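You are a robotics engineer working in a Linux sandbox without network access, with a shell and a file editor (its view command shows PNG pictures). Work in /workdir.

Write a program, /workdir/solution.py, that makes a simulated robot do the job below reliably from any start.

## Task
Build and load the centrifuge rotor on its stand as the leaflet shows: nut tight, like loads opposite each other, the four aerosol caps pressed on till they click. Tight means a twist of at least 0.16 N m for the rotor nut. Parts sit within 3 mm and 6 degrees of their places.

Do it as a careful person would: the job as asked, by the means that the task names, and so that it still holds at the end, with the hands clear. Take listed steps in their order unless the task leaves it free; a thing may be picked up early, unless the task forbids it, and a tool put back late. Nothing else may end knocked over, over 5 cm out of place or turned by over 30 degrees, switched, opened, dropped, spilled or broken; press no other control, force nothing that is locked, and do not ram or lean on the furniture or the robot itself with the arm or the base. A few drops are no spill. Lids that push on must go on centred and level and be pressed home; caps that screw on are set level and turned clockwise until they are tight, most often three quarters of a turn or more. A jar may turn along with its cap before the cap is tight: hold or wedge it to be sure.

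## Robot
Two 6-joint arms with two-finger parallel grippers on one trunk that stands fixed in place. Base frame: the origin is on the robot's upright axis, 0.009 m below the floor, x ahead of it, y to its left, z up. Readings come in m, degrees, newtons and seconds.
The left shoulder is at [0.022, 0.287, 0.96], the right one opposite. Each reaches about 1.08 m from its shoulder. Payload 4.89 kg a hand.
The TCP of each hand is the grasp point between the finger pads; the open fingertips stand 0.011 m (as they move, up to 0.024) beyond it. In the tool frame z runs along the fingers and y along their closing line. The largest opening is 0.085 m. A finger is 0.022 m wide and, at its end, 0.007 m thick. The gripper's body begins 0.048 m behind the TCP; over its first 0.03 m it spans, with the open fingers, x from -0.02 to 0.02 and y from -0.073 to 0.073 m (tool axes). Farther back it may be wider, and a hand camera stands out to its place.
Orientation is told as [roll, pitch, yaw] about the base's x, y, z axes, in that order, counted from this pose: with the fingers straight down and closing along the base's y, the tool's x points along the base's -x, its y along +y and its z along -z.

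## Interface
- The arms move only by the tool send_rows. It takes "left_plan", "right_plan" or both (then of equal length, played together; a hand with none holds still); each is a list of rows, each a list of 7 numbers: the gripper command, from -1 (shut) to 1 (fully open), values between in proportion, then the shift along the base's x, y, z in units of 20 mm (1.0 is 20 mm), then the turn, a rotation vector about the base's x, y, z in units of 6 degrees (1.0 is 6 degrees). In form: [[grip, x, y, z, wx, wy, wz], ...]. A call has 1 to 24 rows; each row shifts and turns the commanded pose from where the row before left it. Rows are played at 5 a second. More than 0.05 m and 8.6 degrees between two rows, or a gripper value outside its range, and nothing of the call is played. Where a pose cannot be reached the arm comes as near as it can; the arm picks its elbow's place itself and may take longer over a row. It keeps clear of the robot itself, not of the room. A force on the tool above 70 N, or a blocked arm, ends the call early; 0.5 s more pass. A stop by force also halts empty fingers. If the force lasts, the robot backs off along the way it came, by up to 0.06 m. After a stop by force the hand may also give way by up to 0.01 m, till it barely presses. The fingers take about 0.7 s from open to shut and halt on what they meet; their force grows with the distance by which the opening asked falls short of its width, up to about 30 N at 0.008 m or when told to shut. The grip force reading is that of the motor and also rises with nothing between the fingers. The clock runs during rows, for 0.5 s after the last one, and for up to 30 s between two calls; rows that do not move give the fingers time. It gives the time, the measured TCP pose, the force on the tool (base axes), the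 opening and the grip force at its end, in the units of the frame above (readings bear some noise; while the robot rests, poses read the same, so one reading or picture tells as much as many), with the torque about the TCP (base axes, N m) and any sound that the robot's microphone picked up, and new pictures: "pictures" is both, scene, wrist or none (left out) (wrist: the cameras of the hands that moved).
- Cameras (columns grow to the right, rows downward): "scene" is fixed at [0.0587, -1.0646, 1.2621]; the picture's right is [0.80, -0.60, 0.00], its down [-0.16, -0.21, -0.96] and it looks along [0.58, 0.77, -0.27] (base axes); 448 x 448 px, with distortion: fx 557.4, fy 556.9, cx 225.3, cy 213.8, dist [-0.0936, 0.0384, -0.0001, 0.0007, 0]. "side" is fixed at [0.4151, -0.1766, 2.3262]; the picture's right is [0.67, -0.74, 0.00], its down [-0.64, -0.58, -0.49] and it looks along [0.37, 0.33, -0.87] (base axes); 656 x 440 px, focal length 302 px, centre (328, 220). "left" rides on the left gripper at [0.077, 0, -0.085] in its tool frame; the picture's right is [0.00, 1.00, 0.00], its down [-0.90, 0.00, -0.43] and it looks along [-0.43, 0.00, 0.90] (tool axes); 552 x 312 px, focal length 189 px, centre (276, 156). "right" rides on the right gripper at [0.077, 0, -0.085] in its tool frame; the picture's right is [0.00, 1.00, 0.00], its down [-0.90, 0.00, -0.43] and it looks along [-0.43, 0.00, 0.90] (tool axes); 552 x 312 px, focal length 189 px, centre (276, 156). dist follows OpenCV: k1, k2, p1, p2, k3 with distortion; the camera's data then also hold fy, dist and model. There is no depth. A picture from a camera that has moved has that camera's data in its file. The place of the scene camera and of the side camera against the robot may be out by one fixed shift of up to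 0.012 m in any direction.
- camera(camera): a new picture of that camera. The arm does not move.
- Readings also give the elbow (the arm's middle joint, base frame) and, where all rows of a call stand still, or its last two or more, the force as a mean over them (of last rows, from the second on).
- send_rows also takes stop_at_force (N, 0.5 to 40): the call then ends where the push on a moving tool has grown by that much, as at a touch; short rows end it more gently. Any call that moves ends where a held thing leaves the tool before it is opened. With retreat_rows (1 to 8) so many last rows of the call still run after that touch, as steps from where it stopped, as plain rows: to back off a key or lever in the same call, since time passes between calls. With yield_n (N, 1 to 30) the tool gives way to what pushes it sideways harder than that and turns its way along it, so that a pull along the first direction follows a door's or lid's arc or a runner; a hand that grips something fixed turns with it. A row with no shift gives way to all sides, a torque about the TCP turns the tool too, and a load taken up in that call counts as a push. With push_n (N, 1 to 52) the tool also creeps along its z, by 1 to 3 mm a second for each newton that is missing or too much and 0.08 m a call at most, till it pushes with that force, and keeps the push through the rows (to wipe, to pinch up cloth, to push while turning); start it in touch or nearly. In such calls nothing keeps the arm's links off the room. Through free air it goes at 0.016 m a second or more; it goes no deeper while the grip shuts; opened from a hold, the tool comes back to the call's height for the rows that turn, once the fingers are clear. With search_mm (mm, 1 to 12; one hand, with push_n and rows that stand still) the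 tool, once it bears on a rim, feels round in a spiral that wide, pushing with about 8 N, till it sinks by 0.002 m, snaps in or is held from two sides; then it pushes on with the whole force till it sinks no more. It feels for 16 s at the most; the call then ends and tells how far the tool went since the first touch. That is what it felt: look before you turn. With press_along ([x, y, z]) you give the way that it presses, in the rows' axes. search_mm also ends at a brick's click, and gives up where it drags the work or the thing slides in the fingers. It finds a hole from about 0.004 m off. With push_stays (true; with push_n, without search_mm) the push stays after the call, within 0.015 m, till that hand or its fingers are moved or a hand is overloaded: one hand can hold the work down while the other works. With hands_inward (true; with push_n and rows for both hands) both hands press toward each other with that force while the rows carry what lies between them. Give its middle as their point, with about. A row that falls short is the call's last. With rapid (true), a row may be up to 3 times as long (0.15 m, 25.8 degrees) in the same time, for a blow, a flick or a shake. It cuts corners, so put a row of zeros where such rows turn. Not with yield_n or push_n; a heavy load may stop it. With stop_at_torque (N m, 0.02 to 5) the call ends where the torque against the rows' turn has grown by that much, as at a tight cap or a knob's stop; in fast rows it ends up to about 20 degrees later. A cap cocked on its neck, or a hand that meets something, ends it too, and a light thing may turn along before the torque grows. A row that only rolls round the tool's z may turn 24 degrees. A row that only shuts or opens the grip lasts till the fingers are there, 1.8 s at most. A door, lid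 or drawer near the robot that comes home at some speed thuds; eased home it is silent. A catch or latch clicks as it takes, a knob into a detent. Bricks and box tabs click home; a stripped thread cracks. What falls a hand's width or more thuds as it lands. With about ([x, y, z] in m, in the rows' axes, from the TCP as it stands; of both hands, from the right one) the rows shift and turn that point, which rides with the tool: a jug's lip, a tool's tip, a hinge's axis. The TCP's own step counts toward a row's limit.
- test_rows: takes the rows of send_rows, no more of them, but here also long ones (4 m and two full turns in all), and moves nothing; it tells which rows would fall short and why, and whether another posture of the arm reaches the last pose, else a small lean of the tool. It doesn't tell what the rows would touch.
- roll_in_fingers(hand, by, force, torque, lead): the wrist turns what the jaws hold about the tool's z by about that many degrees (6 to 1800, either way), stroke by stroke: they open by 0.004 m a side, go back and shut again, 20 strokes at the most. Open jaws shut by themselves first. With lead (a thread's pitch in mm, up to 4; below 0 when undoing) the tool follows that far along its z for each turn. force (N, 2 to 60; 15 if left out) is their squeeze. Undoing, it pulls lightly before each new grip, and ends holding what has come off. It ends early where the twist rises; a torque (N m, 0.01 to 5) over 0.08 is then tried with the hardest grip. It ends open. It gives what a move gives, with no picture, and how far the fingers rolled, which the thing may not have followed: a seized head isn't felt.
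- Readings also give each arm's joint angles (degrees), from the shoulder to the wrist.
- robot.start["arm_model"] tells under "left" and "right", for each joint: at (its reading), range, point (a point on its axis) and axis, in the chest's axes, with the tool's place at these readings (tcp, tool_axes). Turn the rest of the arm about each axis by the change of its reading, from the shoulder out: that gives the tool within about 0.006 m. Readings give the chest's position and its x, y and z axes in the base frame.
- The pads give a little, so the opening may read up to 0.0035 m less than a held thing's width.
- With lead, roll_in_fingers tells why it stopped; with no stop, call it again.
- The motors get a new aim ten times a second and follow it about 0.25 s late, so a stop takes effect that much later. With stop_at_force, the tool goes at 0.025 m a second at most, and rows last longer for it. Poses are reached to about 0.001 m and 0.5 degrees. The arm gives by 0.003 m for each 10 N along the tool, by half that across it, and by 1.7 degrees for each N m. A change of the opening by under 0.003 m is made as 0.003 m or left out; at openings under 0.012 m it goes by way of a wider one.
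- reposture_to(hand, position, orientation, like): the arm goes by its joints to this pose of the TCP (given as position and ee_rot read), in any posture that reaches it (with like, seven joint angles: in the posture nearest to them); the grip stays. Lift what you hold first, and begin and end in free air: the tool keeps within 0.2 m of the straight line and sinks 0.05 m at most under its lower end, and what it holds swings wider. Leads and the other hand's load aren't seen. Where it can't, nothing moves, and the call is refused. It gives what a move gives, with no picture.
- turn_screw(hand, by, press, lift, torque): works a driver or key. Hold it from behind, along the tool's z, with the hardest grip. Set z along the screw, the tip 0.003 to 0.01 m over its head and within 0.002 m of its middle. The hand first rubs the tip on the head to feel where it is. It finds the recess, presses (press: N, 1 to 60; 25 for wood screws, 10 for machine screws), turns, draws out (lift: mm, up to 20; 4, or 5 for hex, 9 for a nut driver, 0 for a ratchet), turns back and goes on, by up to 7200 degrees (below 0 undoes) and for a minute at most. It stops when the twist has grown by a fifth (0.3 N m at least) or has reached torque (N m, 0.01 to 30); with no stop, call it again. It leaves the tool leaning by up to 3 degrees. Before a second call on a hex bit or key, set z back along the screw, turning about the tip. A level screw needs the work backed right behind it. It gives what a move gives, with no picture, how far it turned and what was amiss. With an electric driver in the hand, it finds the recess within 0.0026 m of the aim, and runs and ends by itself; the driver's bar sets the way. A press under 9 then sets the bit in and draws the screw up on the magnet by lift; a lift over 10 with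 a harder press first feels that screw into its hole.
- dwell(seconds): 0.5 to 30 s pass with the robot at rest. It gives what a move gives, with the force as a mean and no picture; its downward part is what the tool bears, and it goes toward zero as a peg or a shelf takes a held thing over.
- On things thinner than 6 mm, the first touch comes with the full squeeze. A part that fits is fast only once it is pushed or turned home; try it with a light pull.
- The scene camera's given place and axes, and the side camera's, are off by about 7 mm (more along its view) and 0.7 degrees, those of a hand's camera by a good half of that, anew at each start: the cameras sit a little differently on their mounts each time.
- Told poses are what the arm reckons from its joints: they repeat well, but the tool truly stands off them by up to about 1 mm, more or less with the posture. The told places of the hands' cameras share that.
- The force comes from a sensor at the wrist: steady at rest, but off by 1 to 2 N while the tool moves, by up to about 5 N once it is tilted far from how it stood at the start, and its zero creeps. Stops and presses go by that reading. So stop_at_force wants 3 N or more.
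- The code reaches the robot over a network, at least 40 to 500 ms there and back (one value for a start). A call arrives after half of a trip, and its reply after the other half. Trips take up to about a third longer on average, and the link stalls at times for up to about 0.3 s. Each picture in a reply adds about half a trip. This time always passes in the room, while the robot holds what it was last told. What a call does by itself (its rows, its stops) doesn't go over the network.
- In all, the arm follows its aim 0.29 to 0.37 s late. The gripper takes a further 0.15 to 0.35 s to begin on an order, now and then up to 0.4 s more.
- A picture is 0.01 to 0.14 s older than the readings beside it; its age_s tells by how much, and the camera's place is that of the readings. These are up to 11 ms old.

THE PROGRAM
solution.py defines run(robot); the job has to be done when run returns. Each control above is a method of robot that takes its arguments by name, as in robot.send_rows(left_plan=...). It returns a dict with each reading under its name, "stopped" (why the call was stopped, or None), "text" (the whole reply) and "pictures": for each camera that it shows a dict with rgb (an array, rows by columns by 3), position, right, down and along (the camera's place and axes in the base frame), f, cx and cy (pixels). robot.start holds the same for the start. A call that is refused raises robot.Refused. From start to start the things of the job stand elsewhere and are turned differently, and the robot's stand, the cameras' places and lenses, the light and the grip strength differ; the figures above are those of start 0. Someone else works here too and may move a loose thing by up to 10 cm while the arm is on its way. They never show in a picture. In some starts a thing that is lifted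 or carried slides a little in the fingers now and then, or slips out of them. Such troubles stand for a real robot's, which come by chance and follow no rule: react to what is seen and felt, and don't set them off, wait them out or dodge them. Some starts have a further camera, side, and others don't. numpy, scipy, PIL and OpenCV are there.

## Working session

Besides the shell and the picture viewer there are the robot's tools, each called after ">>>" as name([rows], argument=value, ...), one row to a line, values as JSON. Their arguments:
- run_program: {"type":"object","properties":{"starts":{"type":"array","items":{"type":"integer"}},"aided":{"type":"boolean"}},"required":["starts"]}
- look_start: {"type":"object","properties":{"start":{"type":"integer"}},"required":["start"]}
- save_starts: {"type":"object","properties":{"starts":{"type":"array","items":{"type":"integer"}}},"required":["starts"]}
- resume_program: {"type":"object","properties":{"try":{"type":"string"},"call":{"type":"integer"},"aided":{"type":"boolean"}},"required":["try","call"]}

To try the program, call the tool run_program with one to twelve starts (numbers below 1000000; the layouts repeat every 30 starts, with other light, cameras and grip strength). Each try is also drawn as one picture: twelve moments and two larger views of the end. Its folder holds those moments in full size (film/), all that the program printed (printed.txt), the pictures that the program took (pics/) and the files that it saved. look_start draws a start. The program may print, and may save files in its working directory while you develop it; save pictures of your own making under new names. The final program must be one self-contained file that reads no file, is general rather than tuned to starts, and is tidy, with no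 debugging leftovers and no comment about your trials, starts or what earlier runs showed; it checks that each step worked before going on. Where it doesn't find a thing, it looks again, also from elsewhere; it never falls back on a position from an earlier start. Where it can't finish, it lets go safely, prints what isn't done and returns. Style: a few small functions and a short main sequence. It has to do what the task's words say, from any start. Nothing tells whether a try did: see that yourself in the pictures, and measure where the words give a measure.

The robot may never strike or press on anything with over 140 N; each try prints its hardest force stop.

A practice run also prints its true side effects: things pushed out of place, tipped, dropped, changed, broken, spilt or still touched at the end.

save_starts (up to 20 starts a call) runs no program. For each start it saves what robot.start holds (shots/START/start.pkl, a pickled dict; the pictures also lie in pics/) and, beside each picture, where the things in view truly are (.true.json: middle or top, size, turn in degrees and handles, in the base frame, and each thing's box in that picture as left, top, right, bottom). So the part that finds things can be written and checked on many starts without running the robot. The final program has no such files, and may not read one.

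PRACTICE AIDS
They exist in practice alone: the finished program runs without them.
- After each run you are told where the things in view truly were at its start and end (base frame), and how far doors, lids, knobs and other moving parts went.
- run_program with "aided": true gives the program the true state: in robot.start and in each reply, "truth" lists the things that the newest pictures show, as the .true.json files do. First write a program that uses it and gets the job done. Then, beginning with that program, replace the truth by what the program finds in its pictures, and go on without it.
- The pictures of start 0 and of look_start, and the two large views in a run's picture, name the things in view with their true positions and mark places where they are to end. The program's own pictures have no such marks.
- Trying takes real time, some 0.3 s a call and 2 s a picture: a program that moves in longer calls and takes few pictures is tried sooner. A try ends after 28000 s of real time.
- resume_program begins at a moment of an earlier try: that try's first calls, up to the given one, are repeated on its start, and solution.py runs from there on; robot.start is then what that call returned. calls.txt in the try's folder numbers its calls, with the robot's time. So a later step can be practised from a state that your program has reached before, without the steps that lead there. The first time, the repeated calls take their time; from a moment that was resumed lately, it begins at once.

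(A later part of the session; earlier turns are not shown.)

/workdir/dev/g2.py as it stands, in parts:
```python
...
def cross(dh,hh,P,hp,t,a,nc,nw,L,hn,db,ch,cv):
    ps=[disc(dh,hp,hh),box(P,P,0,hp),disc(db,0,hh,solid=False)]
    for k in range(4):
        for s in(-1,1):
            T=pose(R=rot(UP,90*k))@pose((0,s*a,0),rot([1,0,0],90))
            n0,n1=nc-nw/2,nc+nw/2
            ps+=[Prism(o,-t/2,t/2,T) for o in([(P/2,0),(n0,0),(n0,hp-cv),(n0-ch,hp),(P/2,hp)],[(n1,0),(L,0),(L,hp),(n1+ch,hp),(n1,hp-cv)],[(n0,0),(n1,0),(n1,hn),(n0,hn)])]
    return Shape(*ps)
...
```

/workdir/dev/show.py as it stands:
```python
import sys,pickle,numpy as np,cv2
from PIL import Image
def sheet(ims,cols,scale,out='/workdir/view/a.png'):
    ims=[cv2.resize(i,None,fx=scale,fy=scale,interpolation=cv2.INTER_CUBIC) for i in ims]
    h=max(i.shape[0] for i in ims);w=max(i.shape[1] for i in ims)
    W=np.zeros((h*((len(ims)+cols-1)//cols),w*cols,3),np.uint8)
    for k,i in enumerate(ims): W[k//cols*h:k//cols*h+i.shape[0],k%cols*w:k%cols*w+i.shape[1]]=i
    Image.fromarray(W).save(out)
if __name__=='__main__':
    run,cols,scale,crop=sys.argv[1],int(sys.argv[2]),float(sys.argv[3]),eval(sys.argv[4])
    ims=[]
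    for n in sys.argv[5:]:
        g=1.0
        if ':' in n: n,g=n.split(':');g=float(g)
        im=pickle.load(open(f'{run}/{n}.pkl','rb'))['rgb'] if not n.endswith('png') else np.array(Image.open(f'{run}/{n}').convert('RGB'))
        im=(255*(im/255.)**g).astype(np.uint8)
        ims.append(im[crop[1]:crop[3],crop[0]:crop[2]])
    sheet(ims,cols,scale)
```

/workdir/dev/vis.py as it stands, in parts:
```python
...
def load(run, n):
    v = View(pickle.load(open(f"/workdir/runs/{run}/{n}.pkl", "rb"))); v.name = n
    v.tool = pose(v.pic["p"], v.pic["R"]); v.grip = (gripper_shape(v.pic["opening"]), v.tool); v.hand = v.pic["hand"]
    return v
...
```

View /workdir/view/a.png

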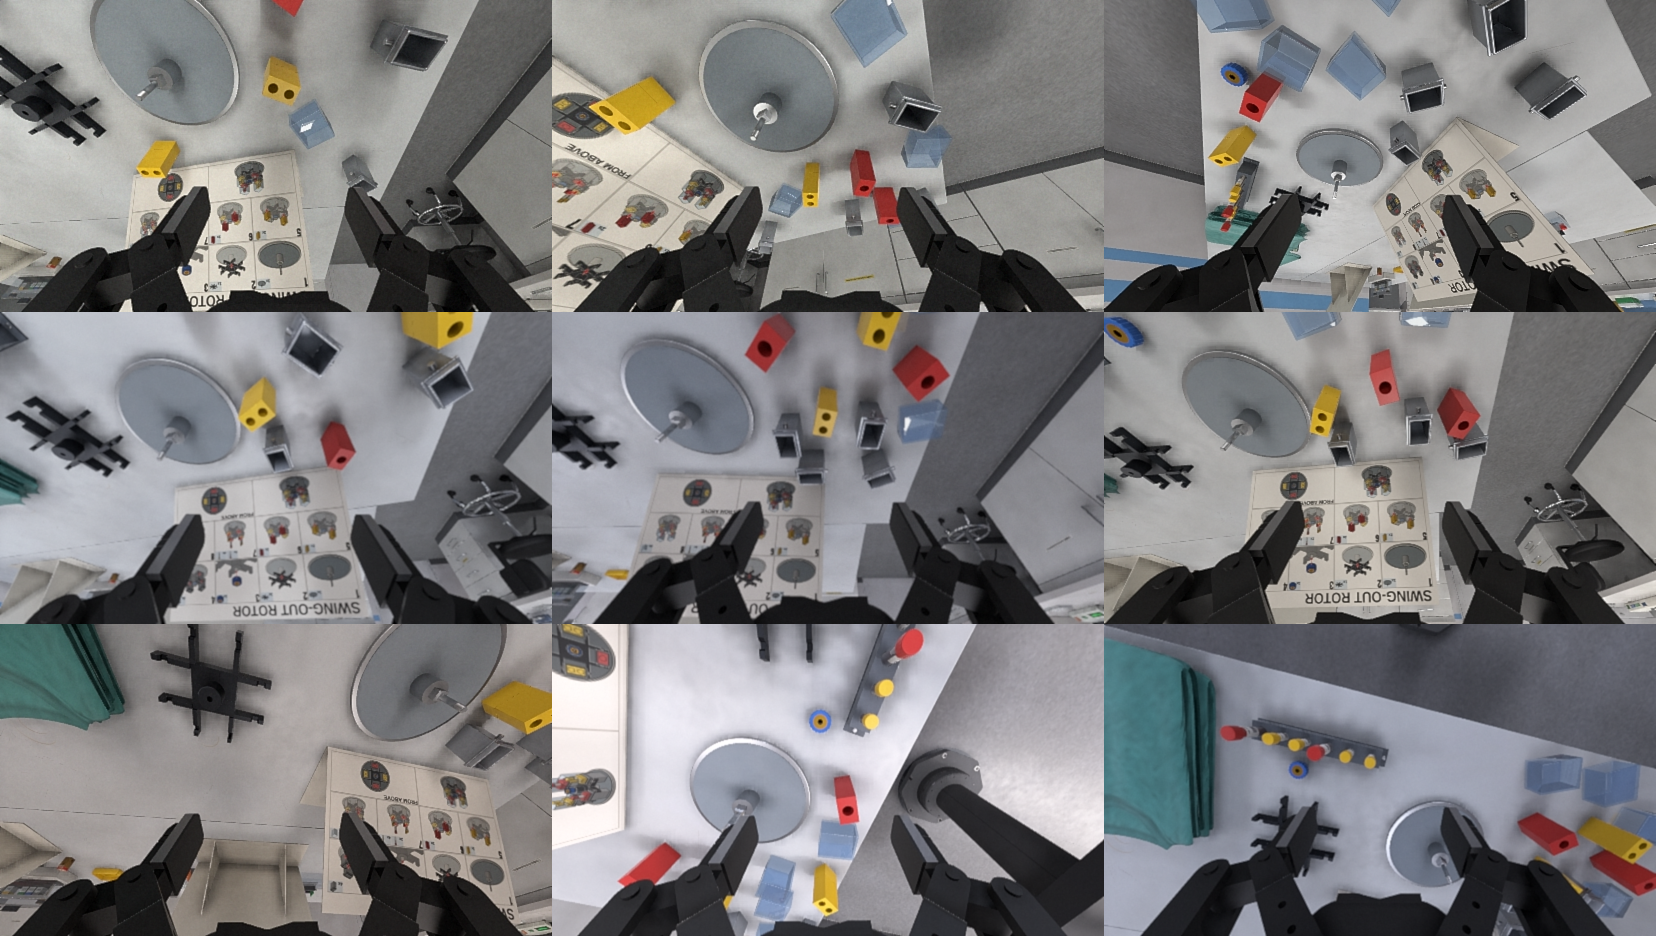

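```bash
mkdir -p /workdir/dev/src && cd /workdir/dev/src && cat > 1_geometry.py <<'E'
"""Builds and loads a swing-out centrifuge rotor.

The hand cameras find each part by fitting its edge model to their pictures. A small planner picks
hand, grasp and path, and sets a part down in between where one grasp won't do. Places are 4 x 4
poses in the bench frame: the base frame, raised so that the bench top is at z = 0.
"""
from collections import namedtuple
from functools import cached_property, lru_cache
from itertools import product

import cv2
import numpy as np
from numpy.linalg import inv, norm
from scipy.spatial.transform import Rotation

X, Y, Z = np.eye(3)
MM = 0.001


# ---------------------------------------------------------------- geometry

def shift(p):
    T = np.eye(4)
    T[:3, 3] = p
    return T


def nudge(x):
    """Pose from a shift and a rotation vector."""
    T = shift(x[:3])
    T[:3, :3] = cv2.Rodrigues(np.array(x[3:6], float))[0]
    return T


def turn(axis, degrees):
    return nudge([0, 0, 0, *(axis * np.radians(degrees))])


def gap(A, B):
    """Shift and rotation vector (degrees) that take pose A to pose B."""
    return B[:3, 3] - A[:3, 3], Rotation.from_matrix(B[:3, :3] @ A[:3, :3].T).as_rotvec(degrees=True)


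def apply(T, points):
    return points @ T[:3, :3].T + T[:3, 3]


def apply_each(poses, points):
    return points @ poses[:, :3, :3].transpose(0, 2, 1) + poses[:, None, :3, 3]


def unit(v):
    return v / (norm(v, axis=-1, keepdims=True) + 1e-12)


def dot(a, b):
    return (a * b).sum(-1)


def grid(*axes):
    return np.stack(np.meshgrid(*axes, indexing="ij"), -1).reshape(-1, len(axes)).astype(float)


class Prism:
    """Convex prism (given in mm) as edge samples and bounding planes; without a top, a drawn line."""

    def __init__(self, outline, foot, top=None, at=np.eye(4)):
        a = np.c_[outline, np.zeros(len(outline))] * MM
        b, up = np.roll(a, -1, 0), np.tile(Z, (len(a), 1))
        side, low = unit(np.cross(b - a, Z)), foot * MM * Z
        self.solid = top is not None
        edges = [(a + low, b + low, up, up, True)]
        if self.solid:
            high = top * MM * Z
            edges = [(a + low, b + low, side, -up, True), (a + high, b + high, side, up, True),
                     (a + low, a + high, side, np.roll(side, 1, 0), len(a) < 9)]
            normals = np.r_[side, [Z, -Z]] @ at[:3, :3].T
            self.planes = np.c_[normals, np.r_[dot(side, a), high[2], -low[2]] + normals @ at[:3, 3]]
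        rows = [(p + t * (q - p), unit(q - p), m, n, np.full(3, sharp))
                for *ends, sharp in edges for p, q, m, n in zip(*ends)
                for t in np.linspace(0, 1, 2 * int(norm(q - p) / 0.002 + 1) + 1)[1::2]]
        self.samples = np.array(rows)
        self.samples[:, :4] = self.samples[:, :4] @ at[:3, :3].T
        self.samples[:, 0] += at[:3, 3]


def box(size_x, size_y, foot, top=None, x=0.0, y=0.0, **kw):
    corners = np.array([[-1, -1], [1, -1], [1, 1], [-1, 1]])
    return Prism(corners * [size_x / 2, size_y / 2] + [x, y], foot, top, **kw)


def disc(diameter, foot, top=None, y=0.0, **kw):
    n = 4 * round(3 + diameter / 12)
    t = np.arange(n) * 2 * np.pi / n
    radius = diameter / 2 / np.cos(np.pi / n) ** 0.7
    return Prism(radius * np.c_[np.cos(t), np.sin(t)] + [0, y], foot, top, **kw)


class Shape:
    """Union of prisms."""

    def __init__(self, *prisms):
        planes = [p.planes for p in prisms if p.solid]
        self.planes = np.concatenate(planes).astype(np.float32)
        self.firsts = np.cumsum([0] + [len(p) for p in planes[:-1]])
        samples = np.random.default_rng(0).permutation(np.concatenate([p.samples for p in prisms]))
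        p, _, m, n, sharp = samples.transpose(1, 0, 2)
        filled = sum(self.distance(p + 2e-4 * d) < -1e-5 for d in (m + n, m - n, n - m))
        real = np.where(sharp[:, 0] > 0, filled % 2 == 0, filled == 0)
        self.points, self.tangents, self.face_a, self.face_b, sharp = samples[real].transpose(1, 0, 2)
        self.sharp = sharp[:, 0] > 0
        self.centre = (p.min(0) + p.max(0)) / 2
        self.radius = norm(p - self.centre, axis=1).max()

    def heights(self, points):
        return points.astype(np.float32) @ self.planes[:, :3].T - self.planes[:, 3]

    def distance(self, points):
        return np.maximum.reduceat(self.heights(points), self.firsts, -1).min(-1)

    def hides(self, points, eye):
        """For each point, whether the shape lies between it and the eye."""
        ray = unit(points - eye)
        hidden = norm(self.centre - eye - ray * (ray @ (self.centre - eye))[:, None], axis=1) < self.radius
        if hidden.any():
            a, b = self.heights(points[hidden]) + 2e-4, self.heights(eye) + 2e-4
            t = a / np.where(a == b, 1e-9, a - b)
            enter = np.maximum.reduceat(np.where(a >= b, t, 0), self.firsts, 1)
            leave = np.minimum.reduceat(np.where(a < b, t, 1), self.firsts, 1)
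            hidden[hidden] = (enter < leave).any(1)
        return hidden

    def facing(self, eye):
        """Indices of the samples on edges and outlines that are turned to the eye."""
        a, b = dot(eye - self.points, self.face_a) > 0, dot(eye - self.points, self.face_b) > 0
        return np.flatnonzero(np.where(self.sharp, a | b, a ^ b))


E
cat > 2_parts.py <<'E'
# ---------------------------------------------------------------- the parts

class Kind:
    """A sort of part. Its frame has z up through its middle, with the origin at its foot.

    folds: order of its symmetry about z (0: round); paint: half widths and height range (mm) of the
    piece that has its colour; widths: across x and y where it is gripped; depth: how far below its
    top the fingers reach; short: how far above its seat the fingers have to let it go.
    """

    def __init__(self, name, shape, colour, paint, folds, widths=(), depth=0, short=0, foot=0):
        self.name, self.shape, self.colour, self.folds = name, shape, colour, folds
        self.widths, self.depth, self.short = np.array(widths) * MM, depth * MM, short * MM
        self.height = 2 * shape.centre[2]
        x, y, low, high = np.array(paint) * MM
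        self.paint = grid([-x, 0, x], [-y, 0, y], [low, (low + high) / 2, high])
        self.upright = shift(foot * MM * Z)

    def resting(self, R):
        """The pose in which it lies on the bench when turned by R, its middle over the origin."""
        middle = apply(R, self.shape.centre)
        return shift([-middle[0], -middle[1], -apply(R, self.shape.points)[:, 2].min()]) @ R

    @cached_property
    def rests(self):
        """The ways it can lie, the usual one first."""
        if self in (STAND, CROSS):
            return [self.upright]
        flat, edge, over = (self.resting(R) for R in (turn(Y, 90), turn(X, 90), turn(Y, 180)))
        if self in TUBES:
            return [self.upright, self.resting(turn(Y, 89))]
        if self is NUT:
            return [self.upright, flat]
        return [flat, self.upright, edge] if self is CAP else [self.upright, flat, edge, over]


def cross_shape():
    outlines = ([(34.7, 0), (67.5, 0), (67.5, 18.4), (64.7, 22), (34.7, 22)],
                [(67.5, 0), (76.6, 0), (76.6, 11), (67.5, 11)],
                [(76.6, 0), (87.8, 0), (87.8, 22), (79.4, 22), (76.6, 18.4)])
    prongs = [Prism(outline, -3.7, 3.7, at=turn(Z, angle) @ shift(side * MM * Y) @ turn(X, 90))
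              for angle, side, outline in product((0, 90, 180, 270), (-31, 31), outlines)]
    return Shape(disc(33.7, 22, 46), disc(8.2, 46), box(69.4, 69.4, 0, 22), *prongs)


def adapter_kind(colour, bore, places):
    shape = Shape(box(28.7, 44.7, 2.7, 83), box(22, 38, 0, 2.7), *(disc(bore, 83, y=y) for y in places))
    return Kind(colour + " adapter", shape, colour, (11, 19, 8, 70), 2, (28.7, 44.7), depth=18, short=7.5)


def tube_kind(colour, body, head, neck, length):
    shape = Shape(disc(head, neck, length), disc(body, body / 3, neck), disc(body / 2, 0, body / 3))
    paint = (head / 4, head / 4, neck + 4, length - 3)
    return Kind(colour + " tube", shape, colour, paint, 0, (head, head), depth=20, foot=4)


PIVOT = shift(52.3 * MM * Z)
STAND = Kind("stand", Shape(disc(214.7, 0, 11), disc(200, 11, 13.4), disc(34, 13.4, 50), box(14, 14, 50, 63.2),
                            disc(7.8, 63.2, 109.5)), "grey", (62, 62, 11, 13), 4)
CROSS = Kind("cross", cross_shape(), "black", (27, 27, 8, 20), 4, (35, 35), depth=20)
NUT = Kind("nut", Shape(disc(32.8, 0, 20.5), disc(21.7, 20.5), disc(8, 20.5)), "blue", (9, 9, 6, 18), 0,
           (33.5, 33.5), depth=17)
BUCKET = Kind("bucket", Shape(box(35.3, 51.2, 0, 74), box(30.5, 46.8, 74), box(41.6, 58, 62.5, 66.4),
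                              disc(8, -34.8, 34.8, at=PIVOT @ turn(X, 90))),
              "grey", (13, 20, 10, 70), 2, (41.6, 58), depth=16, short=3.5)
YELLOW_ADAPTER, RED_ADAPTER = ADAPTERS = adapter_kind("yellow", 13.9, (-11.5, 11.5)), adapter_kind("red", 17, (0,))
YELLOW_TUBE, RED_TUBE = TUBES = tube_kind("yellow", 13.3, 16.3, 65.5, 84), tube_kind("red", 16.4, 19.3, 89.4, 109)
CAP = Kind("cap", Shape(box(42.1, 58, 0, 69)), "clear", (14, 22, 8, 61), 2, (42, 58), depth=28)
RACK = Kind("rack", Shape(box(250, 34, 0, 40)), "grey", (0, 0, 0, 0), 2)
STOCK = {STAND: 1, CROSS: 1, YELLOW_ADAPTER: 2, RED_ADAPTER: 2, YELLOW_TUBE: 4, RED_TUBE: 2, NUT: 1, BUCKET: 4, CAP: 4}


class Part:
    """A thing and where it is; it moves along with its holder, a hand or another part."""

    def __init__(self, kind, T, holder=None):
        self.kind, self.shape, self.holder = kind, kind.shape, holder
        self.T = T

    @property
    def T(self):
        return self.holder.T @ self.local if self.holder else self.local

    @T.setter
    def T(self, T):
        self.local = inv(self.holder.T) @ T if self.holder else T

    @property
    def middle(self):
        return apply(self.T, self.shape.centre)

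    def pass_to(self, holder):
        T, self.holder = self.T, holder
        self.T = T


def fingertip(opening):
    """How far beyond the TCP the fingers end."""
    return -0.031 + 0.055 * np.sqrt(1 - ((opening / 2 - 0.0052) / 0.057) ** 2)


@lru_cache(None)
def gripper_shape(opening_mm):
    """What of the gripper may block its camera's view, in the tool frame."""
    tip, half = fingertip(opening_mm * MM) / MM, opening_mm / 2
    pieces = [(24, 10, tip - 40, tip + 1, 4), (24, 18, tip - 45, tip - 12, 8), (42, 56, -100, tip - 40, 8)]
    return Shape(box(74, 80, -140, -68), *(box(*size, y=s * (half + y)) for *size, y in pieces for s in (-1, 1)))


E
cat > 3_vision.py <<'E'
# ---------------------------------------------------------------- pictures

class View:
    """A hand camera's picture, with its edge and colour maps."""

    def __init__(self, arm, picture):
        self.arm, self.rgb = arm, picture["rgb"]
        self.f, self.centre = picture["f"], np.array([picture["cx"], picture["cy"]]) - 0.5
        self.told = shift(picture["position"])
        self.told[:3, :3] = Rotation.from_matrix(np.c_[picture["right"], picture["down"], picture["along"]]).as_matrix()
        self.gripper, self.tool = gripper_shape(round(arm.opening / MM)), arm.told

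    @property
    def T(self):
        return shift(-self.arm.origin) @ self.told @ self.arm.mount

    def project(self, points, T=np.eye(4)):
        q = apply(inv(self.T) @ T, points)
        return self.f * q[..., :2] / np.maximum(q[..., 2:], 1e-3) + self.centre

    def inside(self, uv):
        return ((uv > 3) & (uv < np.array(self.rgb.shape[1::-1]) - 4)).all(-1)

    def pixels(self, uv):
        uv = np.clip(uv + 0.5, 0, np.array(self.rgb.shape[1::-1]) - 1).astype(int)
        return uv[..., 1], uv[..., 0]

    def shows(self, points, things=()):
        """Which points are in the picture and hidden neither by the gripper nor by the things."""
        uv, eye = self.project(points), self.T[:3, 3]
        seen = self.inside(uv) & self.unblocked[self.pixels(uv)]
        for thing in things:
            back = inv(thing.T)
            seen[seen] = ~thing.shape.hides(apply(back, points[seen]), apply(back, eye))
        return seen

    @cached_property
    def unblocked(self):
        rows, columns = self.rgb.shape[:2]
        vu = grid(np.arange(1, rows, 3), np.arange(1, columns, 3))
        camera = inv(self.tool) @ self.told @ self.arm.mount
        ends = apply(camera, np.c_[(vu[:, ::-1] - self.centre) / self.f, np.ones(len(vu))])
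        hidden = self.gripper.hides(ends, camera[:3, 3]).reshape(len(range(1, rows, 3)), -1)
        return cv2.resize(hidden.astype(np.float32), (columns, rows)) < 0.2

    @cached_property
    def lab(self):
        return cv2.GaussianBlur(cv2.cvtColor(self.rgb.astype(np.float32) / 255, cv2.COLOR_RGB2Lab), (0, 0), 0.6)

    @cached_property
    def slopes(self):
        """For twelve directions, how clearly an edge runs across them at or next to each pixel."""
        gx, gy = (cv2.Sobel(self.lab, -1, *order, scale=1 / 8) for order in ((1, 0), (0, 1)))
        xx, xy, yy = (cv2.GaussianBlur(dot(a, b), (0, 0), 0.6) for a, b in ((gx, gx), (gx, gy), (gy, gy)))
        power, maps = xx + yy + 1e-6, []
        strength = power / (power + 1.5 + 0.5 * cv2.GaussianBlur(power, (0, 0), 3))
        for t in np.arange(12) * np.pi / 12:
            c, s = float(np.cos(t)), float(np.sin(t))
            aligned = (c * c * xx + 2 * c * s * xy + s * s * yy) / power
            maps.append(cv2.GaussianBlur(255 * strength * cv2.pow(aligned, 6), (0, 0), 0.8).astype(np.uint8))
        return np.array(maps)

    @cached_property
    def tint(self):
        """Logarithm of each colour channel over that of the white bench."""
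        image = np.log(cv2.GaussianBlur(self.rgb.astype(np.float32), (0, 0), 1) + 8)
        spots = grid(np.arange(0.62, 1.1, 0.012), np.arange(-0.45, 0.45, 0.012), [0])
        bench = image[self.pixels(self.project(spots[self.shows(spots)]))]
        bench = bench if len(bench) > 20 else image[::8, ::8].reshape(-1, 3)
        return image - np.median(bench[bench.min(1) >= np.median(bench.min(1))], 0)

    @cached_property
    def colours(self):
        r, g, b = self.tint.transpose(2, 0, 1)
        blue = cv2.morphologyEx(((b - r > 0.65) & (b - g > 0.3)).astype(np.uint8), cv2.MORPH_CLOSE, np.ones((21, 21)))
        return {"red": (r - g > 0.45) & (g - b < 0.5 * (r - g)), "yellow": (g - b > 0.35) & (r - g < 0.4) & (r > g),
                "blue": blue > 0, "clear": (b - r > 0.12) & (b - r < 0.7) & (b - g > 0.04),
                "black": (g < -0.7) & (abs(g - r) < 0.25), "grey": (g < -0.14) & (abs(b - r) < 0.22)}

    def nearest_edges(self, uv, normals, reach):
        """Offset along each normal to the likeliest edge, and how clear (0 to 1) that edge is."""
        s = np.arange(-np.ceil(reach) - 1.5, np.ceil(reach) + 1.6, 0.5)
        line = (uv[:, None] + s[:, None] * normals[:, None]).astype(np.float32)
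        along = (normals[:, None, ::-1] * [1, -1]).astype(np.float32)
        profile = sum(cv2.remap(self.lab, line + k * along, None, cv2.INTER_CUBIC, borderMode=cv2.BORDER_REPLICATE)
                      for k in (-1, 0, 1)) / 3
        g, s = norm(profile[:, 2:] - profile[:, :-2], axis=2), s[2:-2]
        peaks = g[:, 1:-1] * ((g[:, 1:-1] >= g[:, :-2]) & (g[:, 1:-1] > g[:, 2:]))
        i, k = np.arange(len(uv)), (np.sqrt(peaks) * np.exp(-(s / reach) ** 2)).argmax(1)
        a, b, c = g[i, k], g[i, k + 1], g[i, k + 2]
        offset = s[k] + np.clip((a - c) / (a - 2 * b + c - 1e-6), -1, 1) / 4
        return offset, peaks[i, k] ** 2 / (peaks[i, k] ** 2 + 4)


class Outline:
    """The edge samples of a part that a view should show."""

    def __init__(self, view, part, things=(), most=400):
        self.view, self.part = view, part
        shape, eye = part.shape, apply(inv(part.T), view.T[:3, 3])
        i = shape.facing(eye)[:most]
        i = i[~shape.hides(shape.points[i], eye)]
        seen = view.shows(apply(part.T, shape.points[i]), [t for t in things if t is not part])
        self.points, self.tangents = shape.points[i[seen]], shape.tangents[i[seen]]
        self.share = seen.sum() / max(len(seen), 1)
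        self.weight = self.share / max(norm(eye - shape.centre), 0.2) ** 2

    def trace(self):
        """Places in the picture and the normals there."""
        uv, ahead = self.view.project(np.array([self.points, self.points + 1e-4 * self.tangents]), self.part.T)
        return uv, unit(ahead - uv)[:, ::-1] * [1, -1]

    def likeness(self, offsets):
        """How well it lies on edges after each of these shifts in the picture."""
        uv, normals = self.trace()
        bins = np.round(np.arctan2(normals[:, 1], normals[:, 0]) * 12 / np.pi).astype(int) % 12
        return self.view.slopes[(bins, *self.view.pixels(uv + offsets[:, None]))].mean(1) / 255

    def match(self, reach):
        """Pairs the samples with edges; over a long reach, by sliding the whole outline."""
        uv, self.normals = self.trace()
        if reach > 6:
            offsets = grid(*[np.arange(-reach, reach + 1)] * 2)
            scores = self.likeness(offsets) * (1 - 0.1 * dot(offsets, offsets) / reach ** 2)
            self.targets, self.clarity = uv + offsets[scores.argmax()], np.full(len(uv), scores.max() ** 2)
        else:
            offset, self.clarity = self.view.nearest_edges(uv, self.normals, reach)
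            self.targets = uv + offset[:, None] * self.normals

    def misses(self):
        return dot(self.view.project(self.points, self.part.T) - self.targets, self.normals)

    def support(self):
        """The share of it that lies right on an edge."""
        self.match(1.5)
        return np.mean(self.clarity * (abs(self.misses()) < 0.8))


def outlines(views, parts, things=(), most=400):
    every = (Outline(view, part, things, most) for view in views for part in parts
             if view.inside(view.project(part.shape.points[:40], part.T)).sum() > 4)
    return [o for o in every if o.share > 0.15 and len(o.points) > 8]


def fit(lines, place, spread, reaches):
    """Adjusts the numbers that place() takes, each zero give or take its spread, till the outlines lie on edges."""
    spread = np.asarray(spread, float)
    x, free = np.zeros(len(spread)), np.eye(len(spread))[spread > 0]

    def misses(x):
        place(x * spread)
        return np.concatenate([o.misses() for o in lines])

    for reach in reaches if lines else ():
        for o in lines:
            o.match(reach)
        trust = np.concatenate([o.clarity * min(1, 80 * o.share / len(o.points)) for o in lines])
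        r, step = misses(x), np.zeros(len(free))
        J = np.array([misses(x + 1e-3 * e) - r for e in free]).T / 1e-3
        for width in np.array([2, 1.4, 1, 1, 1]) * 0.3 * reach:
            w = trust / (1 + ((r + J @ step) / width) ** 2) ** 2
            step = -np.linalg.solve(J.T @ (J * w[:, None]) + np.eye(len(free)), J.T @ (w * r) + free @ x)
        x = x + step @ free
        place(x * spread)


def refine(part, lines, frame, spread, reaches=(4, 3, 2, 1.5)):
    """Fits a part's pose; the spread is for shifts along and turns about the axes of the frame."""
    before = inv(frame) @ part.T

    def place(x):
        part.T = frame @ nudge(x) @ before

    fit(lines, place, spread, reaches)


def support(lines):
    return np.average([o.support() for o in lines], weights=[o.weight for o in lines]) if lines else 0.0


E
cat > 4_find.py <<'E'
# ---------------------------------------------------------------- finding the parts

SLIDING = (0.01, 0.01, 0, 0, 0, 0.2)
BENCH_X, BENCH_Y = np.arange(0.5, 1.2, 0.005), np.arange(-0.65, 0.7, 0.005)
FOUND = 0.42


def colour_share(views, kind, T, things=()):
    """How much of the part's painted piece shows its colour."""
    points, hits = apply(T, kind.paint), []
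    for view in views:
        hits.extend(view.colours[kind.colour][view.pixels(view.project(points[view.shows(points, things)]))])
    return np.mean(hits) if hits else 0.0


def colour_spots(views, kind, rest, count):
    """Places over the bench at which the views agree on the kind's colour, the best first."""
    paint = apply(rest, kind.paint)
    cells = grid(BENCH_X, BENCH_Y, [paint[:, 2].min(), paint[:, 2].max()])
    votes, voters = np.zeros(len(cells)), np.full(len(cells), 0.3)
    for view in views:
        weight = view.shows(cells) * np.minimum(1, 0.12 / dot(cells - view.T[:3, 3], cells - view.T[:3, 3]))
        votes += weight * view.colours[kind.colour][view.pixels(view.project(cells))]
        voters += weight
    share = (votes / voters).reshape(len(BENCH_X), len(BENCH_Y), 2).prod(2)
    size = max(1.0, np.ptp(paint[:, :2], axis=0).mean() / 0.015)
    core = cv2.GaussianBlur(share, (0, 0), size)
    score = core - 0.8 * cv2.GaussianBlur(share, (0, 0), 2.5 * size)
    i, j = np.nonzero((score == cv2.dilate(score, np.ones((7, 7)))) & (core > 0.12) & (score > 0.04))
    best = np.argsort(-score[i, j])[:count]
    return np.c_[BENCH_X[i], BENCH_Y[j], np.full(len(i), paint[:, 2].mean())][best]


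def turned_poses(kind, rest, spot):
    """The part in each of its distinct turns about the upright, with its painted piece at the spot."""
    standing = abs(rest[2, 2]) > 0.9
    span = (360 / kind.folds if kind.folds else 1) if standing else 180 if kind is CAP else 360
    centred = shift(-apply(rest, kind.paint).mean(0) * [1, 1, 0]) @ rest
    step = 4 if kind is CROSS or kind in TUBES else 10
    return [shift(spot * [1, 1, 0]) @ turn(Z, yaw) @ centred for yaw in np.arange(0, span, step)]


def best_views(views, spot, things, count):
    probes = spot + grid([-0.02, 0.02], [-0.02, 0.02], [-0.005, 0.02])
    worth = [view.shows(probes, things).mean() ** 2 / norm(view.T[:3, 3] - spot) for view in views]
    return [views[i] for i in np.argsort(worth)[::-1][:count] if worth[i] > 0.3 * max(worth)]


def match_at(views, kind, rest, spot, things):
    """The pose near the spot in which the kind fits the pictures best, and a score for it."""
    views = best_views(views, spot, things, 4)
    moves = grid(*[np.arange(-0.018, 0.019, 0.002)] * 2, [0])
    best, part = 0.0, Part(kind, rest)
    for T in turned_poses(kind, rest, spot):
        lines = outlines(views[:3], [Part(kind, T)], most=400 if kind is CROSS else 90)
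        scores = sum(o.share * o.likeness(o.view.project(spot + moves) - o.view.project(spot)) for o in lines)
        scores = scores / (0.3 + sum(o.share for o in lines))
        if np.max(scores) > best:
            best, part.T = scores.max(), shift(moves[scores.argmax()]) @ T
    if not best:
        return 0.0, part
    refine(part, outlines(views, [part], things), shift(part.middle), SLIDING)
    return presence(views, part, things), part


def presence(views, part, things):
    """How surely (0 to 1) the views show the part at its place."""
    others = [t for t in things if t is not part]
    return support(outlines(views, [part], others)) * min(1, 1.4 * colour_share(views, part.kind, part.T, others))


def overlaps(part, things):
    inner = apply(part.T, part.kind.paint)
    return any(t.kind is not RACK and t.shape.distance(apply(inv(t.T), inner)).min() < 0 for t in things)


def find(views, kind, rests, count, things):
    """Up to count parts of the kind, apart from the things that are known."""
    matches = []
    for rest in rests:
        for spot in colour_spots(views, kind, rest, 12 + 3 * count):
            taken = things + [part for score, part in matches if score > 0.65]
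            enough = len(rests) == 1 and len(taken) >= len(things) + count
            if not enough and all(t.shape.distance(apply(inv(t.T), spot)) > 0.003 for t in taken):
                matches.append(match_at(views, kind, rest, spot, taken))
    found = []
    for score, part in sorted(matches, key=lambda m: -m[0]):
        note("match", kind.name, round(score, 2), part.middle)  #DEV
        if score > FOUND and len(found) < count and not overlaps(part, things + found):
            found.append(part)
    return found


def mouth_evidence(views, cap, things):
    """Above zero if the cap is open at its foot: that end shows one blue wall less than the other."""
    ends = []
    for z in (0, CAP.height):
        face = apply(cap.T, grid(np.linspace(-0.013, 0.013, 5), np.linspace(-0.02, 0.02, 7), [z]))
        total = weight = 1e-9
        for view in views:
            ray = face - view.T[:3, 3]
            behind = face - ray * np.clip(face[:, 2] / np.minimum(ray[:, 2], -0.01), -1, 0)[:, None]
            seen = view.shows(behind, [t for t in things if t is not cap])
            if seen.sum() > 8:
                r, _, b = view.tint[view.pixels(view.project(face[seen]))].T
                size = seen.sum() * (abs(ray[17] @ cap.T[:3, 2]) / dot(ray[17], ray[17])) ** 2
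                total, weight = total + size * np.median(b - r), weight + size
        ends.append(total / weight)
    note("mouth", np.array(ends))  #DEV
    return ends[1] - ends[0]


def flip(cap):
    cap.T = cap.T @ shift(CAP.height * Z) @ turn(Y, 180)


def rough_match(views, kind, spot):
    """The kind's turn at a spot, from views that don't quite agree with each other yet."""
    offsets = grid(*[np.arange(-12, 13, 1.5)] * 2)
    views = best_views(views, spot, (), 4)
    return max((Part(kind, T) for T in turned_poses(kind, kind.upright, spot)),
               key=lambda part: sum(o.share * o.likeness(offsets).max()
                                    for o in outlines(views, [part], most=400 if kind is CROSS else 90)))


def calibrate(arms, views, parts, reaches):
    """Fits the cameras' mounts and the bench's height, along with the parts that show them."""
    mounts, origins, poses = [a.mount for a in arms], [a.origin for a in arms], [p.T for p in parts]

    def place(x):
        for arm, mount, origin, change in zip(arms, mounts, origins, x[:18].reshape(2, 9)):
            arm.mount, arm.origin = mount @ nudge(change), origin + change[6:]
        for part, T, (dx, dy, yaw) in zip(parts, poses, x[18:].reshape(-1, 3)):
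            part.T = T @ nudge([dx, dy, 0, 0, 0, yaw])

    lines = [o for o in outlines(views, parts, parts, most=250) if o.share > 0.5 and o.weight > 3]
    spread = 2 * (3 * [0.005] + 3 * [0.01] + [2e-4, 2e-4, 0.01]) + len(parts) * [0.01, 0.01, 0.1]
    fit(lines, place, spread, reaches)
    return support(lines)


E
cat > ../build.sh <<'E'
#!/bin/bash
# build.sh dev|final [extra files]
cd /workdir/dev
if [ "$1" = final ]; then cat src/*.py | grep -v '#DEV$' > /workdir/solution.py; exit; fi
shift
cat pre.py src/*.py > sol.py
cat sol.py harness.py "$@" > /workdir/solution.py
E
chmod +x ../build.sh; cat > ../pre.py <<'E'
import os
for _k in ("OMP_NUM_THREADS", "OPENBLAS_NUM_THREADS"): os.environ[_k] = "1"
import numpy as np, time, pickle, cv2
cv2.setNumThreads(1)
LOG = [None]
CLOCK = [0.0]
def note(*a):
    s = " ".join(np.array2string(x * (1000 if abs(x).max(initial=0) < 2 else 1), precision=1, suppress_small=True, max_line_width=200) if isinstance(x, np.ndarray) else (f"{x:.3g}" if isinstance(x, (float, np.floating)) else str(x)) for x in a)
    if LOG[0] is None: print(s)
    elif LOG[0]: LOG[0].write(f"{CLOCK[0]:.0f}s cpu{time.process_time():.0f} {s}\n"); LOG[0].flush()
E
touch ../harness.py; cd ..; cat > t_find.py <<'E'
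from sol import *
import sol, sys, json, glob
from show import sheet
class FakeArm:
    def __init__(s): s.mount=np.eye(4); s.origin=np.array([0,0,0.74])
def truth(s):
    th={}
    for f in glob.glob(f'/workdir/shots/{s%30}/pics/*.true.json'):
        for t in json.load(open(f))['things']: th[(t['name'],tuple(t['centre']))]=t
    return list(th.values())
def draw(v,parts,scale=2,things=None):
    im=cv2.resize(v.rgb,None,fx=scale,fy=scale,interpolation=cv2.INTER_CUBIC)
    for o in outlines([v],parts,parts if things is None else things,most=1000):
        for p in (o.trace()[0]+.5)*scale-.5: cv2.circle(im,(int(p[0]*16),int(p[1]*16)),9,(0,255,0),-1,cv2.LINE_AA,4)
    return im
def loadviews(s):
    arms=[FakeArm(),FakeArm()]; views=[]
    for a,h in zip(arms,'lr'):
        for k in range(7):
            pic=pickle.load(open(f'/workdir/runs/008_start{s}/{h}{k}.pkl','rb'))
            a.opening=pic['opening']; a.told=shift(pic['p']); a.told[:3,:3]=pic['R']
            views.append(View(a,pic))
    return arms,views
if __name__=='__main__':
  for s in map(int,sys.argv[1:]):
    arms,views=loadviews(s); t0=time.process_time()
    marks=[rough_match(views,k,spot) for k in (STAND,CROSS,*ADAPTERS) for spot in colour_spots(views,k,k.upright,STOCK[k])]
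    t1=time.process_time()
    sup=calibrate(arms,views,marks,(14,8,4,3)); sup2=calibrate(arms,views,marks,(3,2,1.5))
    note('==',s,'sup',sup,sup2,'t',t1-t0,time.process_time()-t1,truth(s)[0]['foot_top_z'][0])
    for a in arms: note(gap(np.eye(4),a.mount)[0],list(gap(np.eye(4),a.mount)[1].round(2).tolist()),a.origin)
    things=[]; sc=[]
    sol.note=lambda *a: sc.append(a[2] if a[0]=='match' else a[1].round(2))
    for k,n in STOCK.items():
        t0=time.process_time(); sc.clear()
        f=find(views,k,k.rests[:1],n,things); things+=f; err=[]
        for p in f:
            if k is CAP: mouth_evidence(views,p,things)
            elif k is not NUT:
                t=min(truth(s),key=lambda t:norm(t['centre'][:2]-p.middle[:2])); per=360/k.folds if k.folds else 1e-6
                err.append('%.1f/%.0f'%(1000*norm(t['centre'][:2]-p.middle[:2]),(np.degrees(np.arctan2(p.T[1,0],p.T[0,0]))-t['yaw']+per/2)%per-per/2))
        print(' ',k.name,len(f),'' if len(f)==n else 'MISSING','t%.1f'%(time.process_time()-t0),*sc[:n+2],*(sc[-4:] if k is CAP else []),'|',*err)
E
./build.sh dev; python3 t_find.py 1 3 6
```

```text
== 1 sup 0.846 0.841 t 1.53 0.85 0.738
[ 3.2  3.6 -3.9] [-0.34, -0.25, 0.36] [ -0.    0.  736.7]
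[ 1.7 -1.1 -0.5] [0.19, 0.5, 0.11] [  0.   -0.  736.8]
  stand 1  t0.2 0.73 | 1.0/17
  cross 1  t0.4 0.75 | 1.2/-0
  yellow adapter 2  t0.3 0.9 0.84 | 0.3/0 1.0/0
  red adapter 2  t0.3 0.94 0.88 | 0.4/-0 0.9/0
  yellow tube 3 MISSING t0.2 0.68 0.65 0.58 0.27 0.22 | 0.9/-0 0.8/0 1.5/0
  red tube 2  t0.2 0.76 0.71 | 0.8/-0 1.1/-0
  nut 1  t0.1 0.55 |
  bucket 4  t2.1 0.71 0.68 0.67 0.63 0.33 0.29 | 0.8/-0 0.4/0 0.2/1 0.4/-0
  cap 3 MISSING t0.5 0.82 0.82 0.73 0.41 [0.23 0.19] [0.27 0.15] 0.41 [0.23 0.19] [0.27 0.15] [0.12 0.2 ] |
== 3 sup 0.658 0.66 t 1.39 0.625 0.747
[-0.9  3.   2.1] [0.19, -0.02, -0.29] [ -0.1  -0.  745.2]
[5.2 1.  1.9] [-0.18, -0.36, 0.22] [  0.1  -0.  745.8]
  stand 1  t0.3 0.79 0.15 | 0.4/24
  cross 1  t0.4 0.72 | 0.3/0
  yellow adapter 2  t0.3 0.96 0.9 | 0.8/0 0.6/-1
  red adapter 2  t0.2 0.89 0.89 | 0.8/0 0.6/-0
  yellow tube 4  t0.2 0.71 0.69 0.69 0.67 | 0.7/-0 0.5/0 0.2/0 0.6/-0
  red tube 2  t0.3 0.65 0.6 0.48 0.41 | 0.7/-0 0.2/0
  nut 0 MISSING t0.1 |
  bucket 4  t2.0 0.79 0.71 0.64 0.62 0.33 0.29 | 0.4/0 0.5/-1 9.4/-0 2.1/1
  cap 4  t0.4 0.78 0.78 0.77 0.76 [0.27 0.21] [0.28 0.21] [0.27 0.21] [0.28 0.21] [0.3  0.19] [0.1  0.29] |
== 6 sup 0.867 0.871 t 1.4 0.813 0.731
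[5.2 0.9 7.2] [0.62, -0.1, -0.15] [  0.1  -0.1 730.5]
[1.3 1.1 4.9] [-0.07, 0.7, 0.15] [ -0.1   0.1 730.1]
  stand 1  t0.2 0.86 | 0.2/16
  cross 1  t0.4 0.74 | 0.4/-0
  yellow adapter 2  t0.2 0.94 0.88 | 0.4/-0 0.3/-0
  red adapter 2  t0.2 0.92 0.88 | 0.6/-0 0.8/-0
  yellow tube 4  t0.2 0.72 0.69 0.67 0.67 | 0.4/-0 0.3/0 0.2/0 0.4/0
  red tube 2  t0.2 0.76 0.68 | 0.5/0 0.5/0
  nut 0 MISSING t0.1 |
  bucket 4  t0.5 0.79 0.76 0.75 0.75 0.28 | 0.7/-0 0.8/-0 0.7/-0 1.0/0
  cap 3 MISSING t0.5 0.83 0.81 0.74 0.33 [0.22 0.15] [0.09 0.21] 0.33 [0.22 0.15] [0.09 0.21] [0.2  0.27] |
```

```bash
cd /workdir/dev; cat > t2.py <<'E'
from t_find import *
ims=[]
for s,k in [(3,6),(6,6),(1,0),(8,6)]:
    arms,views=loadviews(s); v=views[k]
    o=np.full(v.rgb.shape,255,np.uint8)
    for c,col in dict(grey=(150,150,150),black=(0,0,0),clear=(120,200,255),blue=(0,0,255),red=(255,0,0),yellow=(255,220,0)).items(): o[v.colours[c]]=col
    o[~v.unblocked]=(0,120,0)
    br=np.clip((v.tint[...,2]-v.tint[...,0])*300+40,0,255).astype(np.uint8)
    ims+=[v.rgb,o,cv2.applyColorMap(br,cv2.COLORMAP_TURBO)[...,::-1]]
sheet(ims,3,1)
E
python3 t2.py
```

```text
(no output)
```

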